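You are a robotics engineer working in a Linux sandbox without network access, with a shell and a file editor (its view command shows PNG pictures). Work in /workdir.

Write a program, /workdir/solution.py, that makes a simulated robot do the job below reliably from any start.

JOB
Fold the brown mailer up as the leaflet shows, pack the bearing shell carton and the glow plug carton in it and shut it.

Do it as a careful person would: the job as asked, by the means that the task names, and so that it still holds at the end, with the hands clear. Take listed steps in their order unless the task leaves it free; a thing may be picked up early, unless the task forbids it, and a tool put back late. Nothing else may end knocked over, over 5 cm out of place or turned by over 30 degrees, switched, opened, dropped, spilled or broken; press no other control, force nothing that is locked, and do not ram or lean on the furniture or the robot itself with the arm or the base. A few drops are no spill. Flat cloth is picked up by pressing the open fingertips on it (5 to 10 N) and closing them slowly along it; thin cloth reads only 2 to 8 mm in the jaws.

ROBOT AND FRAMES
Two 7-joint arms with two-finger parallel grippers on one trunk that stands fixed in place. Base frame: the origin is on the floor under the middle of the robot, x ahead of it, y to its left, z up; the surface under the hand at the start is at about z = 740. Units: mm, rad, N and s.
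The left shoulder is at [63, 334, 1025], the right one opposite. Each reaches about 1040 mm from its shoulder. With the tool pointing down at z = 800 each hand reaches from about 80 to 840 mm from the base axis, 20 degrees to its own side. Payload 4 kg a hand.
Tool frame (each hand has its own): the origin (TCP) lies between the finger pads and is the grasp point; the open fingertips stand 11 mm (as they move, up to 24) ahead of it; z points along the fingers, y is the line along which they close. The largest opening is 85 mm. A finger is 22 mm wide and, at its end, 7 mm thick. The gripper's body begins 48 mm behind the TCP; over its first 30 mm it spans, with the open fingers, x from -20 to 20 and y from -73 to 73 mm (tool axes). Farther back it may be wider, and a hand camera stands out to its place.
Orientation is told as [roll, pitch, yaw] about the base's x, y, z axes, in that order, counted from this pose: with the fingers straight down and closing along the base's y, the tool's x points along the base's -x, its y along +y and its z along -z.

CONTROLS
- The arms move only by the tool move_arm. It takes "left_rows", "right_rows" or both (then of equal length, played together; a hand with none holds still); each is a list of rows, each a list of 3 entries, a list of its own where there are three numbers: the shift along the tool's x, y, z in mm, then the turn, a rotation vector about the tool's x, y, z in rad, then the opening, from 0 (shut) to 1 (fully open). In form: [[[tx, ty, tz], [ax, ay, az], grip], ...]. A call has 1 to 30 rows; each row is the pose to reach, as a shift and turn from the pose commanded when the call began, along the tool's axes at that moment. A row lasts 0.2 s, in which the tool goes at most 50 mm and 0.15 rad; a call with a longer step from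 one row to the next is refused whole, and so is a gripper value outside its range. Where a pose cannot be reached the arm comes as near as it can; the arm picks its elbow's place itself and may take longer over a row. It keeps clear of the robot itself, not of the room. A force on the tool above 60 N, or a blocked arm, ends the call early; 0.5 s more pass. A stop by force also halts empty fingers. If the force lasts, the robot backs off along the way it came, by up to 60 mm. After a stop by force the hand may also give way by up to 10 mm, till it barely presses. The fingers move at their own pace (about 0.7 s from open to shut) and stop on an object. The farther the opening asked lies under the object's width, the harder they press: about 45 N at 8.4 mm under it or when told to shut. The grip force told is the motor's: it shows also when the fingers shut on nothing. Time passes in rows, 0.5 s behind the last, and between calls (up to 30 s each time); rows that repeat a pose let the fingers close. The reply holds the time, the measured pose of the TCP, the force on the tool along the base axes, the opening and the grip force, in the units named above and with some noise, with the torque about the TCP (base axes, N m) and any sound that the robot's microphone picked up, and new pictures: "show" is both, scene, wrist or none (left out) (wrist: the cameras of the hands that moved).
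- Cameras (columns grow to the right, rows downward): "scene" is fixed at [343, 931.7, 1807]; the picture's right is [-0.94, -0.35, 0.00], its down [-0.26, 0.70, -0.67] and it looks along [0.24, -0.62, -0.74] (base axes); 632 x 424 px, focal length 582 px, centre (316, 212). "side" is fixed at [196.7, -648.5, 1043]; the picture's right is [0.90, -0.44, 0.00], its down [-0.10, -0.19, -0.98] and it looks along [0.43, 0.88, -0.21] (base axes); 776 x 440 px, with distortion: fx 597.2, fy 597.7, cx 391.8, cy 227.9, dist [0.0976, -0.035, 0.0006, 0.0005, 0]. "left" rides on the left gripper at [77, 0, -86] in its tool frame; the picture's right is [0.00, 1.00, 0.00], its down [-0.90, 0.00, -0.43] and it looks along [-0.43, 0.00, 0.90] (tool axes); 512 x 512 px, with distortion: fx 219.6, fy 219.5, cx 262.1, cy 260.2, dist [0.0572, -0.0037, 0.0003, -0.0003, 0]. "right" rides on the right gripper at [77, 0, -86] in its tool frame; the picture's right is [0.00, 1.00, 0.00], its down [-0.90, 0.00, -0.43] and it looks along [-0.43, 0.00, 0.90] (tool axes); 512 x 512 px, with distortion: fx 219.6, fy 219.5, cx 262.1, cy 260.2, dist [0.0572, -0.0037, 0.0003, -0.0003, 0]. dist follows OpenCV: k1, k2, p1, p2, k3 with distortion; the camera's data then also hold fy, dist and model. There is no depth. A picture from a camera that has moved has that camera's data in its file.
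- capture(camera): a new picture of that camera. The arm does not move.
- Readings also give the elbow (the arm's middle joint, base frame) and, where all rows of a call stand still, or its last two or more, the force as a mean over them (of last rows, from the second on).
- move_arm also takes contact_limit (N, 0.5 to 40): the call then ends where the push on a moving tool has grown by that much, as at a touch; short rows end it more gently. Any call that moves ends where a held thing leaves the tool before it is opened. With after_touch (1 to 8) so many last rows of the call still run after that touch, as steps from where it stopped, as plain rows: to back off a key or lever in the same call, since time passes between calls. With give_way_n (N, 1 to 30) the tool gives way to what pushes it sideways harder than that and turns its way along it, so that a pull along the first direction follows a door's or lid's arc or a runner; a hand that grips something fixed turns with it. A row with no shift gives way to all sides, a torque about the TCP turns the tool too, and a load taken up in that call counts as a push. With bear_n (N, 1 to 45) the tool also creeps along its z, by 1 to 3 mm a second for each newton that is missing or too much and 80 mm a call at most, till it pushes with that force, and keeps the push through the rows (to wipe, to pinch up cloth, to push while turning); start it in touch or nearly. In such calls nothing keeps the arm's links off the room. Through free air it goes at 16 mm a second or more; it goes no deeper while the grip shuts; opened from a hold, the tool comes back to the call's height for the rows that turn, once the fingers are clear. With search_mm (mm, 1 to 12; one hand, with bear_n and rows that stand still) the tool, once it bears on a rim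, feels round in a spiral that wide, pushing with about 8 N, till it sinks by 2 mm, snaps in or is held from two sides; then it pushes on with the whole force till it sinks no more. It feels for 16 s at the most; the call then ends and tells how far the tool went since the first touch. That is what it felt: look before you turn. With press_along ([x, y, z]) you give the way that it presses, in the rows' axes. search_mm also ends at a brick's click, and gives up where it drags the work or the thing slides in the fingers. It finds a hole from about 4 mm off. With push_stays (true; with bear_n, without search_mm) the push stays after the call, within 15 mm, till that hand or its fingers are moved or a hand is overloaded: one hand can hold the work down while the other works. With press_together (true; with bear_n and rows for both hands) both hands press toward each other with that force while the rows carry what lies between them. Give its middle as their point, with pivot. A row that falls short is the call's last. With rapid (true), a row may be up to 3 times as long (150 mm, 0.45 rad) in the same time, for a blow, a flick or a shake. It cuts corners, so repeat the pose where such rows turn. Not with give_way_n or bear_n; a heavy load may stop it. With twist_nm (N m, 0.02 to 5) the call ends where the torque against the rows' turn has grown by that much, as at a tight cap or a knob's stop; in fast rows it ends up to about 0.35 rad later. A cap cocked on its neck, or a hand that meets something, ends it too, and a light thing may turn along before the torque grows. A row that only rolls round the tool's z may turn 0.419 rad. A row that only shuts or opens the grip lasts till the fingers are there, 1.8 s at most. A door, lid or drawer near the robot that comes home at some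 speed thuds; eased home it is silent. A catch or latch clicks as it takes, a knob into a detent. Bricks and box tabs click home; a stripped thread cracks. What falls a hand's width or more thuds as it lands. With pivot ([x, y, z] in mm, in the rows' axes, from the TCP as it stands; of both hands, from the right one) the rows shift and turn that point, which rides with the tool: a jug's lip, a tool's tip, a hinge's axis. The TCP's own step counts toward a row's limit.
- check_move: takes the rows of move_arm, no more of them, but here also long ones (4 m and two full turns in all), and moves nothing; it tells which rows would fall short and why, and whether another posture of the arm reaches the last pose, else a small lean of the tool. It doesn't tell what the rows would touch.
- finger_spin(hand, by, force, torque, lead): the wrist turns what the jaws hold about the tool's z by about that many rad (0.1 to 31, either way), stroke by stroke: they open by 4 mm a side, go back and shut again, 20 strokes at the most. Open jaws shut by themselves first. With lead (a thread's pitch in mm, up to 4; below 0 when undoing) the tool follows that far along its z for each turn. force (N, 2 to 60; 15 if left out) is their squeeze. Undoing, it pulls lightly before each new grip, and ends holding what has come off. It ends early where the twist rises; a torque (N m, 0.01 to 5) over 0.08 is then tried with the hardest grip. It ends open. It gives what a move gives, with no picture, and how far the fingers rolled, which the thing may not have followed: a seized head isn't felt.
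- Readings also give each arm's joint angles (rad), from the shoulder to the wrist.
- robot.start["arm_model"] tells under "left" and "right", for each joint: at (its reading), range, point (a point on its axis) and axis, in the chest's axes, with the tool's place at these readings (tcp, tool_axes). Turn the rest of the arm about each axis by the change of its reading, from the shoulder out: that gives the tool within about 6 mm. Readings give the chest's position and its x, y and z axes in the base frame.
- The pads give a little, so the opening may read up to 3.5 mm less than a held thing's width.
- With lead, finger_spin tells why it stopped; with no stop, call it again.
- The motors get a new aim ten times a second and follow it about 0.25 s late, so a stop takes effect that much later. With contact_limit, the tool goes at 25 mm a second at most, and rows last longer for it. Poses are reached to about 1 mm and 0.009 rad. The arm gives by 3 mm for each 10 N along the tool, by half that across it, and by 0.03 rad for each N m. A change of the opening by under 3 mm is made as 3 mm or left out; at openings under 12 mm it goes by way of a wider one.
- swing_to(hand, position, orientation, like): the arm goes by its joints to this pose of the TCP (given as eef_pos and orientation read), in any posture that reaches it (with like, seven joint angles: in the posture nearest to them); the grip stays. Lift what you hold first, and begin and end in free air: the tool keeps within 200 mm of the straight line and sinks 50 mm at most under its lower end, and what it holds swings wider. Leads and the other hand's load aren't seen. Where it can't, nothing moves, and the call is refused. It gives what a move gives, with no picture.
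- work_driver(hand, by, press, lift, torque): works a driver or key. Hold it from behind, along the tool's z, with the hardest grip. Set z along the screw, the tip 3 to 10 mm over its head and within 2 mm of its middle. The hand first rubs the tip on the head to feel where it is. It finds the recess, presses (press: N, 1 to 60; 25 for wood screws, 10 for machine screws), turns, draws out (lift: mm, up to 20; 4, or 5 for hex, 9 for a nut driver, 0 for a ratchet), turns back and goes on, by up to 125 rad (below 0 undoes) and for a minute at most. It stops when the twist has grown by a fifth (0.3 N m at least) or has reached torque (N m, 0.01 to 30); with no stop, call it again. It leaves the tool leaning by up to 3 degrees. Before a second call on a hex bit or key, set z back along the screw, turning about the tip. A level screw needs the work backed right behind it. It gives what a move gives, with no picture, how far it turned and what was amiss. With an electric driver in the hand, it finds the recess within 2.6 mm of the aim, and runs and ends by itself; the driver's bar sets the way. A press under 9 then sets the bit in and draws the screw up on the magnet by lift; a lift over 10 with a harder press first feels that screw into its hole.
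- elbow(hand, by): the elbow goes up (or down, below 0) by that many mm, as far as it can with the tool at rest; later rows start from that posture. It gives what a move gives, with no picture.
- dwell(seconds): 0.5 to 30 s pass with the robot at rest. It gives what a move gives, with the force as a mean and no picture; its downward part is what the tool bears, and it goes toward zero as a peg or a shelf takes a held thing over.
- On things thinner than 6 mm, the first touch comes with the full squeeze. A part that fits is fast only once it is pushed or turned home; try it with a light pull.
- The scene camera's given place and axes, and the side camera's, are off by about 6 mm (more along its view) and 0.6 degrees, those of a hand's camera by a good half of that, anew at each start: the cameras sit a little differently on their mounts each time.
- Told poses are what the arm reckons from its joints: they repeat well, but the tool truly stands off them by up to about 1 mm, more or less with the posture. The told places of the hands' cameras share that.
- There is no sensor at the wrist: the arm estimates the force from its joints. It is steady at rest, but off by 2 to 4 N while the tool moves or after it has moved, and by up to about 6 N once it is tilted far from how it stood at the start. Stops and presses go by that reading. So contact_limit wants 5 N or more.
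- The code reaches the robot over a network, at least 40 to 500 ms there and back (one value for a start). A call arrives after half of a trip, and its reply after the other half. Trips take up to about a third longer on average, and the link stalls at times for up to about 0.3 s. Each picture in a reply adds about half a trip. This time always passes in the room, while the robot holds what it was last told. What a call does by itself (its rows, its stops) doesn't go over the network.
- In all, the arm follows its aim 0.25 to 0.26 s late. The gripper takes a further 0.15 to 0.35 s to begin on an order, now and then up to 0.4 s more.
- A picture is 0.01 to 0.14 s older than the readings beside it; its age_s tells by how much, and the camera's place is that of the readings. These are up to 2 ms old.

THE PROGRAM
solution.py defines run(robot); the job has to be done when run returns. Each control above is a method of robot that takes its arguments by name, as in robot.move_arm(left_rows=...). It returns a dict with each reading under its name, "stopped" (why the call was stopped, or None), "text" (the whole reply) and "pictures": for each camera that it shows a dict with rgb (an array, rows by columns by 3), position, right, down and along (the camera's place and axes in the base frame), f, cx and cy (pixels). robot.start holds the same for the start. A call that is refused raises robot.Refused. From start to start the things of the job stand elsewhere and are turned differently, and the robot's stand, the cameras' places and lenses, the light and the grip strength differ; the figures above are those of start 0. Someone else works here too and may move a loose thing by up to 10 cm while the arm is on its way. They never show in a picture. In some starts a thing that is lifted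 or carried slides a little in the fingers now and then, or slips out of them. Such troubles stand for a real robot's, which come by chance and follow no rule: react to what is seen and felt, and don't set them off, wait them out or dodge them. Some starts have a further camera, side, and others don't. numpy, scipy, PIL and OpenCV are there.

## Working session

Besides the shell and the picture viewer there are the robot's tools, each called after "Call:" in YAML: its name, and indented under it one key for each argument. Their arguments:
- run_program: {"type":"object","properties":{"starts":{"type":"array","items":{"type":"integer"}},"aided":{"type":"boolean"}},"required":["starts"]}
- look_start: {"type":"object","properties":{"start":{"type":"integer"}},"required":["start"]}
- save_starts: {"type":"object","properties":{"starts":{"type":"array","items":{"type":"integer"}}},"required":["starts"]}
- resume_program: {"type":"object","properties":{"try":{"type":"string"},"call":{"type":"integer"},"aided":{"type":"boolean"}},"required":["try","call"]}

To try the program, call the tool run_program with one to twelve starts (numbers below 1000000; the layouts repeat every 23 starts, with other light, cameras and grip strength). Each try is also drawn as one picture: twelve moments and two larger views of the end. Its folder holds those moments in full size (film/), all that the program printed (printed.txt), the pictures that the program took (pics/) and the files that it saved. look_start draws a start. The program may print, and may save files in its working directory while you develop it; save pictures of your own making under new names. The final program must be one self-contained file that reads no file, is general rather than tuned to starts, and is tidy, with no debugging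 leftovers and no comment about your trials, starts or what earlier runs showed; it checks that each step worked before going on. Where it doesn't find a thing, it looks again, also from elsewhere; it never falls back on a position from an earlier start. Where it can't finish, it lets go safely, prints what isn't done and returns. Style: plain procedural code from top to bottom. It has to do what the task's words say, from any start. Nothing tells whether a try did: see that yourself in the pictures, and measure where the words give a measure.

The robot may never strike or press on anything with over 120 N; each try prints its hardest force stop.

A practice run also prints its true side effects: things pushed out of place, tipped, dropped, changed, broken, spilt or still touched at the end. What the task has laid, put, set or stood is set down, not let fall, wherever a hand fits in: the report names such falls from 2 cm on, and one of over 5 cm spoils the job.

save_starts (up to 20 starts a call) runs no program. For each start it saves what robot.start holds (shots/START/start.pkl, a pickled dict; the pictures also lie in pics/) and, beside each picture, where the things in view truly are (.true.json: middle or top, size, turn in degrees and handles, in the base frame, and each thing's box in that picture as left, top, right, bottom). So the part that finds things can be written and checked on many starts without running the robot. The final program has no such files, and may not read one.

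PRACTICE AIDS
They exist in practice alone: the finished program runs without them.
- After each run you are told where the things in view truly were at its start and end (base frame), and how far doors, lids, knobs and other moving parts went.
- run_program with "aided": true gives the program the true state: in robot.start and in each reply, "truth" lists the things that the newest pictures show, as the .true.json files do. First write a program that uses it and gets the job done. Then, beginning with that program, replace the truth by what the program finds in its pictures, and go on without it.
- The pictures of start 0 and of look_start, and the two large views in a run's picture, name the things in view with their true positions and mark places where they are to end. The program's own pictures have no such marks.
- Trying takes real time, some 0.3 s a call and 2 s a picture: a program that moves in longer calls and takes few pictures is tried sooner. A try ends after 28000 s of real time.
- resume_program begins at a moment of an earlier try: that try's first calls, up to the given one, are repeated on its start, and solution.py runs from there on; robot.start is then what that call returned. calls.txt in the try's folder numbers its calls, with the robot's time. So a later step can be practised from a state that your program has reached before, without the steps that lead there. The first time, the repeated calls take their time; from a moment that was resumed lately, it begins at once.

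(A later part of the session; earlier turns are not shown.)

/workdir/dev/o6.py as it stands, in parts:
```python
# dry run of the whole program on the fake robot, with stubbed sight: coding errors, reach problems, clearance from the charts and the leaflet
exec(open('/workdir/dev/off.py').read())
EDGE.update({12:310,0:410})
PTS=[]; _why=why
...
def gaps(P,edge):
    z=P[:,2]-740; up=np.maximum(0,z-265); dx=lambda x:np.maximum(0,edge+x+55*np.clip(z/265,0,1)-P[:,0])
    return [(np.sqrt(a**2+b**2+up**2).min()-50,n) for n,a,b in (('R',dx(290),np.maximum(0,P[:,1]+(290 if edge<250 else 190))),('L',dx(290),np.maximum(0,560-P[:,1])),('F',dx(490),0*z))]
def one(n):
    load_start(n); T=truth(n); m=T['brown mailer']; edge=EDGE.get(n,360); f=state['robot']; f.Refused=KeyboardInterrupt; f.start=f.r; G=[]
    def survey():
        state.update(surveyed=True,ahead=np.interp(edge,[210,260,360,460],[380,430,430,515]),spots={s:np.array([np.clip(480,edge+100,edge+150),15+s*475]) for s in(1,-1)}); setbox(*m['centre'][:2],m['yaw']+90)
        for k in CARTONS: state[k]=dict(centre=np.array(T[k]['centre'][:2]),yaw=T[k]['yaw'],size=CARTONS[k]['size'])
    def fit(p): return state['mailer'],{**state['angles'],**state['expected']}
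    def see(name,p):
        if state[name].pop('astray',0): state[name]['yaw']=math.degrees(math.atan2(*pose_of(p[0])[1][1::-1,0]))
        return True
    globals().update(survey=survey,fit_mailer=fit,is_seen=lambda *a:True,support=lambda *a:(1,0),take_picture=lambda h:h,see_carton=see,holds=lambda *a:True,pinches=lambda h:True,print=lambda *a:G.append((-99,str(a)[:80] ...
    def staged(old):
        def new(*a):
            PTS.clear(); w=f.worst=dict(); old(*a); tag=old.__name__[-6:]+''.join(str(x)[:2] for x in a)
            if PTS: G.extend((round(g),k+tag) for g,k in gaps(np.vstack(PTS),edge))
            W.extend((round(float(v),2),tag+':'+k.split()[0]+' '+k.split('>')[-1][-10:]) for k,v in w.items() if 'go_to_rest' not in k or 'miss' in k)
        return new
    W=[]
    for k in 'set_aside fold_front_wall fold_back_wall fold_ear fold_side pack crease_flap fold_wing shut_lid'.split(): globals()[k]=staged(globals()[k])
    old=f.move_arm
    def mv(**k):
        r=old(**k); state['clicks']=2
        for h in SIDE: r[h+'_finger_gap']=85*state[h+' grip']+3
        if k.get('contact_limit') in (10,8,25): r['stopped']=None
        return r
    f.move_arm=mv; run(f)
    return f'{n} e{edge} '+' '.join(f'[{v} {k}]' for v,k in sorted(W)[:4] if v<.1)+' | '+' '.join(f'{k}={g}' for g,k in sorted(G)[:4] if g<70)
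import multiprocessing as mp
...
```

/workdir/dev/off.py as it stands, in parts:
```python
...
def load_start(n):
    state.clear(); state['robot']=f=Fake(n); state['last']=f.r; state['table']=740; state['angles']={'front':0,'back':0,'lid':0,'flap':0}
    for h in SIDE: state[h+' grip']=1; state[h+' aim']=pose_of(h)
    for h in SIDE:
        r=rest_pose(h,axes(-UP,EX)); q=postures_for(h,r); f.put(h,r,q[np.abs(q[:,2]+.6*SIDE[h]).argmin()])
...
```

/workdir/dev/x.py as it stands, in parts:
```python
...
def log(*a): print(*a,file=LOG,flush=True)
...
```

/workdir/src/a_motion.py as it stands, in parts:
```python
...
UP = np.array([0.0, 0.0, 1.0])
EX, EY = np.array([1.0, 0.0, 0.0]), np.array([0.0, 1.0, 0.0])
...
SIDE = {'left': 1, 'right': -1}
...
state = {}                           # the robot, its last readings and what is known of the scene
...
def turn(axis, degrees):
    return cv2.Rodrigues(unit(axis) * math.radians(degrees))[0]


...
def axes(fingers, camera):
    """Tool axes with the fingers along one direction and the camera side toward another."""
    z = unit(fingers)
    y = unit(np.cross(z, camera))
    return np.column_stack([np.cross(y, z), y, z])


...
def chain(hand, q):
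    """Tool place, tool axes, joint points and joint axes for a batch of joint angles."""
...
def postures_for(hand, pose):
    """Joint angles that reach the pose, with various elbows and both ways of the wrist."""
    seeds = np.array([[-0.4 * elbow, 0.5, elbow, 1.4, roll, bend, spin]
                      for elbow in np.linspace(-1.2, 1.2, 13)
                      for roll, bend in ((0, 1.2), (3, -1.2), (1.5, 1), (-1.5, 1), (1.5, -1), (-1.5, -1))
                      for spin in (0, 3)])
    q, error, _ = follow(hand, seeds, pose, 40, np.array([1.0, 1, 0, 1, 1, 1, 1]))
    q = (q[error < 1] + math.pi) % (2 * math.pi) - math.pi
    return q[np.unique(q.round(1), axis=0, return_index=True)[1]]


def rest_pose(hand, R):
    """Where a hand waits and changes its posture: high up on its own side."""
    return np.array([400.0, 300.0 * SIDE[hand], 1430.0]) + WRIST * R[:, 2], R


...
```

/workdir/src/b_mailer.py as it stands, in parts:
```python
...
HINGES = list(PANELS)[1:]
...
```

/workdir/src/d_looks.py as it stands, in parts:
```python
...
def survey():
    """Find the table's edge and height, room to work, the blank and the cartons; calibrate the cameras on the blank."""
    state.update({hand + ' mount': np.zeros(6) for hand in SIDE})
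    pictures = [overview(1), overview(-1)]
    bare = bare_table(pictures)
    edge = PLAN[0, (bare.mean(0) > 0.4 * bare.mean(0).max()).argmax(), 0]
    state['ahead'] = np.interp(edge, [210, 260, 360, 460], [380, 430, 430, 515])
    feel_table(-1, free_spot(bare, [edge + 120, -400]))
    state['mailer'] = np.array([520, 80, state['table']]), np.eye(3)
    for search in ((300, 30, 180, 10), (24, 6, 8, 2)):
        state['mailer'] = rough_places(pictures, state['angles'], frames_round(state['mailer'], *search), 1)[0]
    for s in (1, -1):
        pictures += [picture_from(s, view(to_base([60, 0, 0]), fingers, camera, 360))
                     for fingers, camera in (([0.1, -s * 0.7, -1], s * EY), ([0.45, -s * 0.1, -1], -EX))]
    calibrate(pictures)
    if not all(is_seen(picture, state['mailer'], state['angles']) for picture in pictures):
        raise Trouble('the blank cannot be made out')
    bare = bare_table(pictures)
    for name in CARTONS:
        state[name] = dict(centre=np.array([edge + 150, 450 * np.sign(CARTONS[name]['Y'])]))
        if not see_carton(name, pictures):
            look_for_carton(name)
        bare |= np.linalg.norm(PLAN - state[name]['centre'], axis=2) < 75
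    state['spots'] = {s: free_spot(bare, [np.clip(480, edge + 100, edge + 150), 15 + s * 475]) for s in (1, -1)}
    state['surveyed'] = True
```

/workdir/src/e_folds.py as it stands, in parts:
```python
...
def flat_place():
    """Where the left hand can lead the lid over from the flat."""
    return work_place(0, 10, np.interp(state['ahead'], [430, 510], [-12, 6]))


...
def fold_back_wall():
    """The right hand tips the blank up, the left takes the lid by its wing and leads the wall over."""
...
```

View /workdir/pics/a.png

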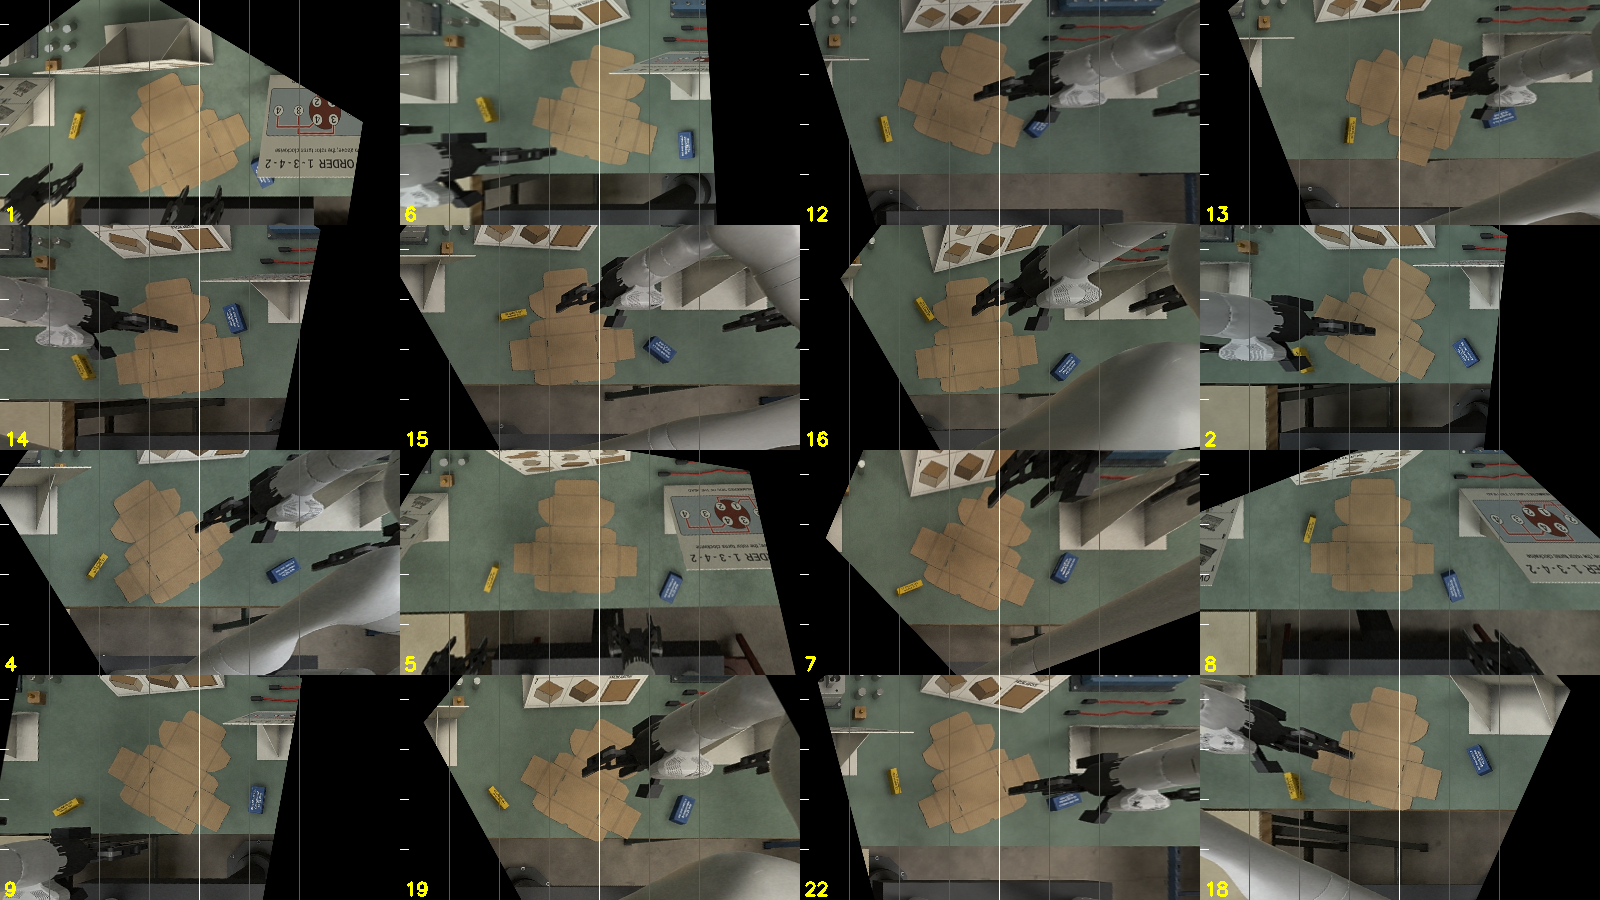

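```bash
cd /workdir && python - <<'P'
p='/workdir/src/a_motion.py'; s=open(p).read()
s=s.replace("for elbow in np.linspace(-1.2, 1.2, 13)","for elbow in np.linspace(-2.4, 1.2, 19)")
s=s.replace("seeds = np.array([[-0.4 * elbow, 0.5, elbow,","seeds = np.array([[0.4 * elbow, 0.5, elbow,")
s=s.replace("q = (q[error < 1] + math.pi) % (2 * math.pi) - math.pi\n","q = (q + math.pi) % (2 * math.pi) - math.pi\n    q = q[(error < 1) & (q[:, 1] > 0)]\n")
open(p,'w').write(s)
p='/workdir/dev/o6.py'; s=open(p).read()
s=s.replace("return [(np.sqrt(a**2+b**2+up**2).min()-50,n) for","return [(np.sqrt(a**2+b**2+up**2).min()-50,n+str(P[(a**2+b**2+up**2).argmin()].round().astype(int).tolist()).replace(' ','')) for").replace("(290 if edge<250 else 190)","220")
s=s.replace("sorted(W)[:4]","sorted(set(W))[:4]")
open(p,'w').write(s)
P
cat > /tmp/t.py <<'E'
exec(open('/workdir/dev/off.py').read())
load_start(0)
for h in SIDE:
    q=postures_for(h,rest_pose(h,axes(-UP,EX))); print(len(q)); u=q[np.unique(q[:,:3].round(1),axis=0,return_index=True)[1]]
    print(' '.join(f'{a[:3].round(1).tolist()}e{e[1:].round().astype(int).tolist()}'.replace(' ','') for a,e in zip(u,chain(h,u)[2][:,3]))); break
E
python /tmp/t.py; time python dev/o6.py 1 6 12 13 0 18
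```

```text
40
[-1.0,0.3,-1.4]e[431,1430] [-1.0,0.4,-1.6]e[477,1411] [-0.9,0.2,-1.2]e[398,1438] [-0.9,0.6,-1.8]e[526,1375] [-0.8,0.1,-1.0]e[376,1442] [-0.8,0.2,-1.0]e[376,1442] [-0.8,0.8,-2.0]e[556,1323] [-0.7,1.0,-2.2]e[556,1266] [-0.6,0.1,-0.8]e[362,1443] [-0.5,0.1,-0.6]e[352,1444] [-0.5,1.1,-2.4]e[527,1213] [-0.3,0.1,-0.4]e[344,1444] [-0.1,0.1,-0.2]e[338,1445] [0.1,0.1,0.0]e[333,1445] [0.3,0.1,0.2]e[328,1445] [0.5,0.1,0.4]e[323,1445] [0.6,0.1,0.6]e[318,1445] [0.8,0.1,0.8]e[313,1444] [1.0,0.1,1.0]e[305,1444] [1.2,0.1,1.2]e[294,1443] [1.3,0.1,-1.8]e[282,1442] [1.4,0.3,-1.6]e[236,1434]
1 e210  | F[715,252,918]k_wall=-28 L[545,501,978]k_wall=10 R[480,-354,1042]ld_ear1-1=34 L[509,471,829]packgl=40
6 e310  | F[765,252,918]k_wall=22 L[638,478,939]k_wall=32
12 e310 [0.02 t_wall:rapart mv] | F[765,252,918]k_wall=22 L[638,478,939]k_wall=32
13 e360  | R[681,-206,926]k_wall=-34 R[641,-235,1006]t_wall=14 L[638,478,939]k_wall=48
0 e410  | 
18 e460 [-0.0 t_wall:rapart mv] [0.09 k_wall:lq7 mv] [0.09 t_wall:rapart mv] | R[649,-337,826]_asidebe=69
real	0m49.979s
user	1m35.716s
sys	0m0.328s
```

```bash
cd /workdir && cat > dev/o11.py <<'E'
# reach and clearance of the back wall job over flat places: o11.py edge "[places]"
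exec(open('/workdir/dev/o6.py').read().split('def one(n)')[0])
def one(c):
    edge=int(sys.argv[1]); load_start(0); f=state['robot']; f.Refused=KeyboardInterrupt; place=(np.array([c[0],c[1],740.]),turn(UP,c[2]))
    state.update(holder=0,packed=[],locked=[],expected={},mailer=place,angles={**dict.fromkeys(HINGES,0.),'front':85})
    globals().update(look_at_mailer=lambda *a:0,check_place=lambda *a:0,flat_place=lambda:place,pinches=lambda h:True); old=f.move_arm
    def mv(**k):
        r=old(**k); r['stopped']=None; return r
    f.move_arm=mv; fold_back_wall(); w=f.worst; k=min((k for k in w if 'go_to_rest' not in k or 'miss' in k),key=w.get); g=min(gaps(np.vstack(PTS),edge))
    return min(w[k],g[0]/400),f'{c} {w[k]:.2f}{k.split()[0]} {g[0]:.0f}{g[1]}'
import multiprocessing as mp
with mp.Pool(2,maxtasksperchild=1) as p:
    for r in sorted(p.map(one,eval(sys.argv[2]),1),reverse=True)[:7]: print(r[1])
E
python dev/o11.py 210 "[(x,y,a) for x in (330,355,380,410) for y in (-110,-70,-30,10) for a in (-12,-6,0,6)]"; echo; python dev/o11.py 310 "[(x,y,a) for x in (400,430,460) for y in (-70,-30,10) for a in (-12,-6,0,6)]"; echo;  python dev/o11.py 410 "[(x,y,a) for x in (472,515) for y in (-70,-30,10) for a in (-6,0,6)]"
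```

```text
(330, 10, -12) 0.05rq4 22F[665,252,918]
(355, 10, -6) 0.07lq7 19L[513,497,939]
(330, 10, 0) 0.04lq6 66L[437,511,939]
(355, -30, -6) 0.03rq4 20F[658,184,873]
(330, 10, -6) 0.02lq7 33L[488,497,939]
(355, 10, 6) 0.02lelbow 22L[518,498,1008]
(355, 10, 0) 0.01lq6 44L[462,511,939]

(400, 10, -6) 0.13lq7 54L[558,497,939]
(400, -30, -12) 0.13rq4 52F[735,212,918]
(430, -30, -6) 0.15rq4 45F[733,184,873]
(400, 10, -12) 0.20rq4 39L[608,478,939]
(400, -30, -6) 0.10rq4 75F[703,184,873]
(460, 10, 0) 0.11lq7 39F[739,254,873]
(430, 10, -6) 0.16lq7 33L[588,497,939]

(472, -30, -6) 0.20lq7 102L[630,457,939]
(472, 10, -6) 0.19lq7 78L[630,497,939]
(515, -30, 0) 0.18lelbow 84F[794,214,873]
(515, 10, 0) 0.16lq7 77L[772,433,1003]
(472, -70, -6) 0.15lelbow 103F[775,144,873]
(472, 10, 0) 0.12lq7 79L[729,433,1003]
(472, -30, 0) 0.10lelbow 119L[729,393,1003]
```

```bash
cd /workdir && sed -i "s/np.interp(edge, \[210, 260, 360, 460\], \[380, 430, 430, 515\])/np.interp(edge, [210, 310, 360, 460], [360, 420, 430, 515])/" src/d_looks.py && sed -i "s/work_place(0, 10, np.interp(state\['ahead'\], \[430, 510\], \[-12, 6\]))/work_place(0, 0, np.interp(state['ahead'], [470, 515], [-7, 0]))/" src/e_folds.py && sed -i "s/np.interp(edge,\[210,260,360,460\],\[380,430,430,515\])/np.interp(edge,[210,310,360,460],[360,420,430,515])/; s/EDGE.update({12:310,0:410})/EDGE.update({12:310,0:410,2:310,7:310,22:310,14:360,15:360})/" dev/o6.py && grep -n "interp(edge\|work_place(0" src/*.py && time python dev/o6.py $(seq 0 22) | cut -c1-210
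```

```text
src/d_looks.py:108:    state['ahead'] = np.interp(edge, [210, 310, 360, 460], [360, 420, 430, 515])
src/e_folds.py:19:    return work_place(0, 0, np.interp(state['ahead'], [470, 515], [-7, 0]))
0 e410  | 
1 e210  | F[666,208,873]k_wall=11 L[527,484,939]k_wall=27 R[480,-354,1042]ld_ear1-1=34 L[509,471,829]packgl=40
2 e310  | L[587,484,939]k_wall=44 F[726,208,873]k_wall=51
3 e410  | R[605,-296,826]_asidebe=63
4 e360  | 
5 e360  | 
6 e310  | L[587,484,939]k_wall=44 F[726,208,873]k_wall=51
7 e310  | R[526,-247,826]_asidebe=42 L[587,484,939]k_wall=44 F[726,208,873]k_wall=51
8 e360  | 
9 e360  | 
10 e410  | 
11 e410  | 
12 e310 [0.02 t_wall:rapart mv] | L[587,484,939]k_wall=44 F[726,208,873]k_wall=51
13 e360  | R[681,-206,926]k_wall=-34 R[641,-235,1006]t_wall=14
14 e360  | R[610,-187,841]_asidebe=19
15 e360  | 
16 e310  | L[586,484,939]k_wall=44 F[726,208,873]k_wall=51
17 e410  | 
18 e460 [-0.0 t_wall:rapart mv] [0.09 t_wall:rapart mv] | R[649,-337,826]_asidebe=69
19 e360  | 
20 e410  | 
21 e410  | R[600,-304,826]_asidebe=68
22 e310  | L[587,484,939]k_wall=44 F[726,208,873]k_wall=51
real	3m15.562s
user	6m15.107s
sys	0m0.992s
```

```bash
cd /workdir && ./mk dev/watch.py
cat > rv <<'E'
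#!/bin/bash
# rv run: review of a batch
for d in /workdir/runs/$1_start*; do echo "== $(basename $d) $(tail -1 $d/printed.txt | cut -c1-90) | $(grep -c ^BEGIN $d/log.txt) steps, $(tail -1 $d/calls.txt | cut -d' ' -f1-3)"
grep -E '^(NOTE|TROUBLE)' $d/log.txt | grep -v 'heard: click' | sed 's/Traceback.*//' | cut -c1-130 | head -${2:-8}
python - $d <<'P'
import sys,re,ast,collections
L=open(sys.argv[1]+'/log.txt').read().split('\n'); B=collections.Counter(' '.join(l.split()[1:-1]) for l in L if l.startswith('BEGIN'))
if max(B.values())>1: print('  repeated',{k:v for k,v in B.items() if v>1})
for l in L:
    m=re.match(r'FIT (\d+) (\w+) err (\[.*?\]) sup (\[.*?\]) moved (\d+) (.*)',l)
    if m:
        e=ast.literal_eval(m[3]); s=ast.literal_eval(m[4]); bad=[x for x in m[6].split() if (lambda a:abs(int(a[0])-int(a[1]))>11)(re.findall(r'-?\d+',x))]
        if (m[2]!='check_place' and (max(abs(e[0]),abs(e[1])-1)>4 or abs(e[2])>1.5 or s[0]<.6 or bad)) or int(m[5])>(11 if m[2]=='check_place' else 14): print('  ',l[:120])
P
done
E
chmod +x rv
```

```text
ok
```

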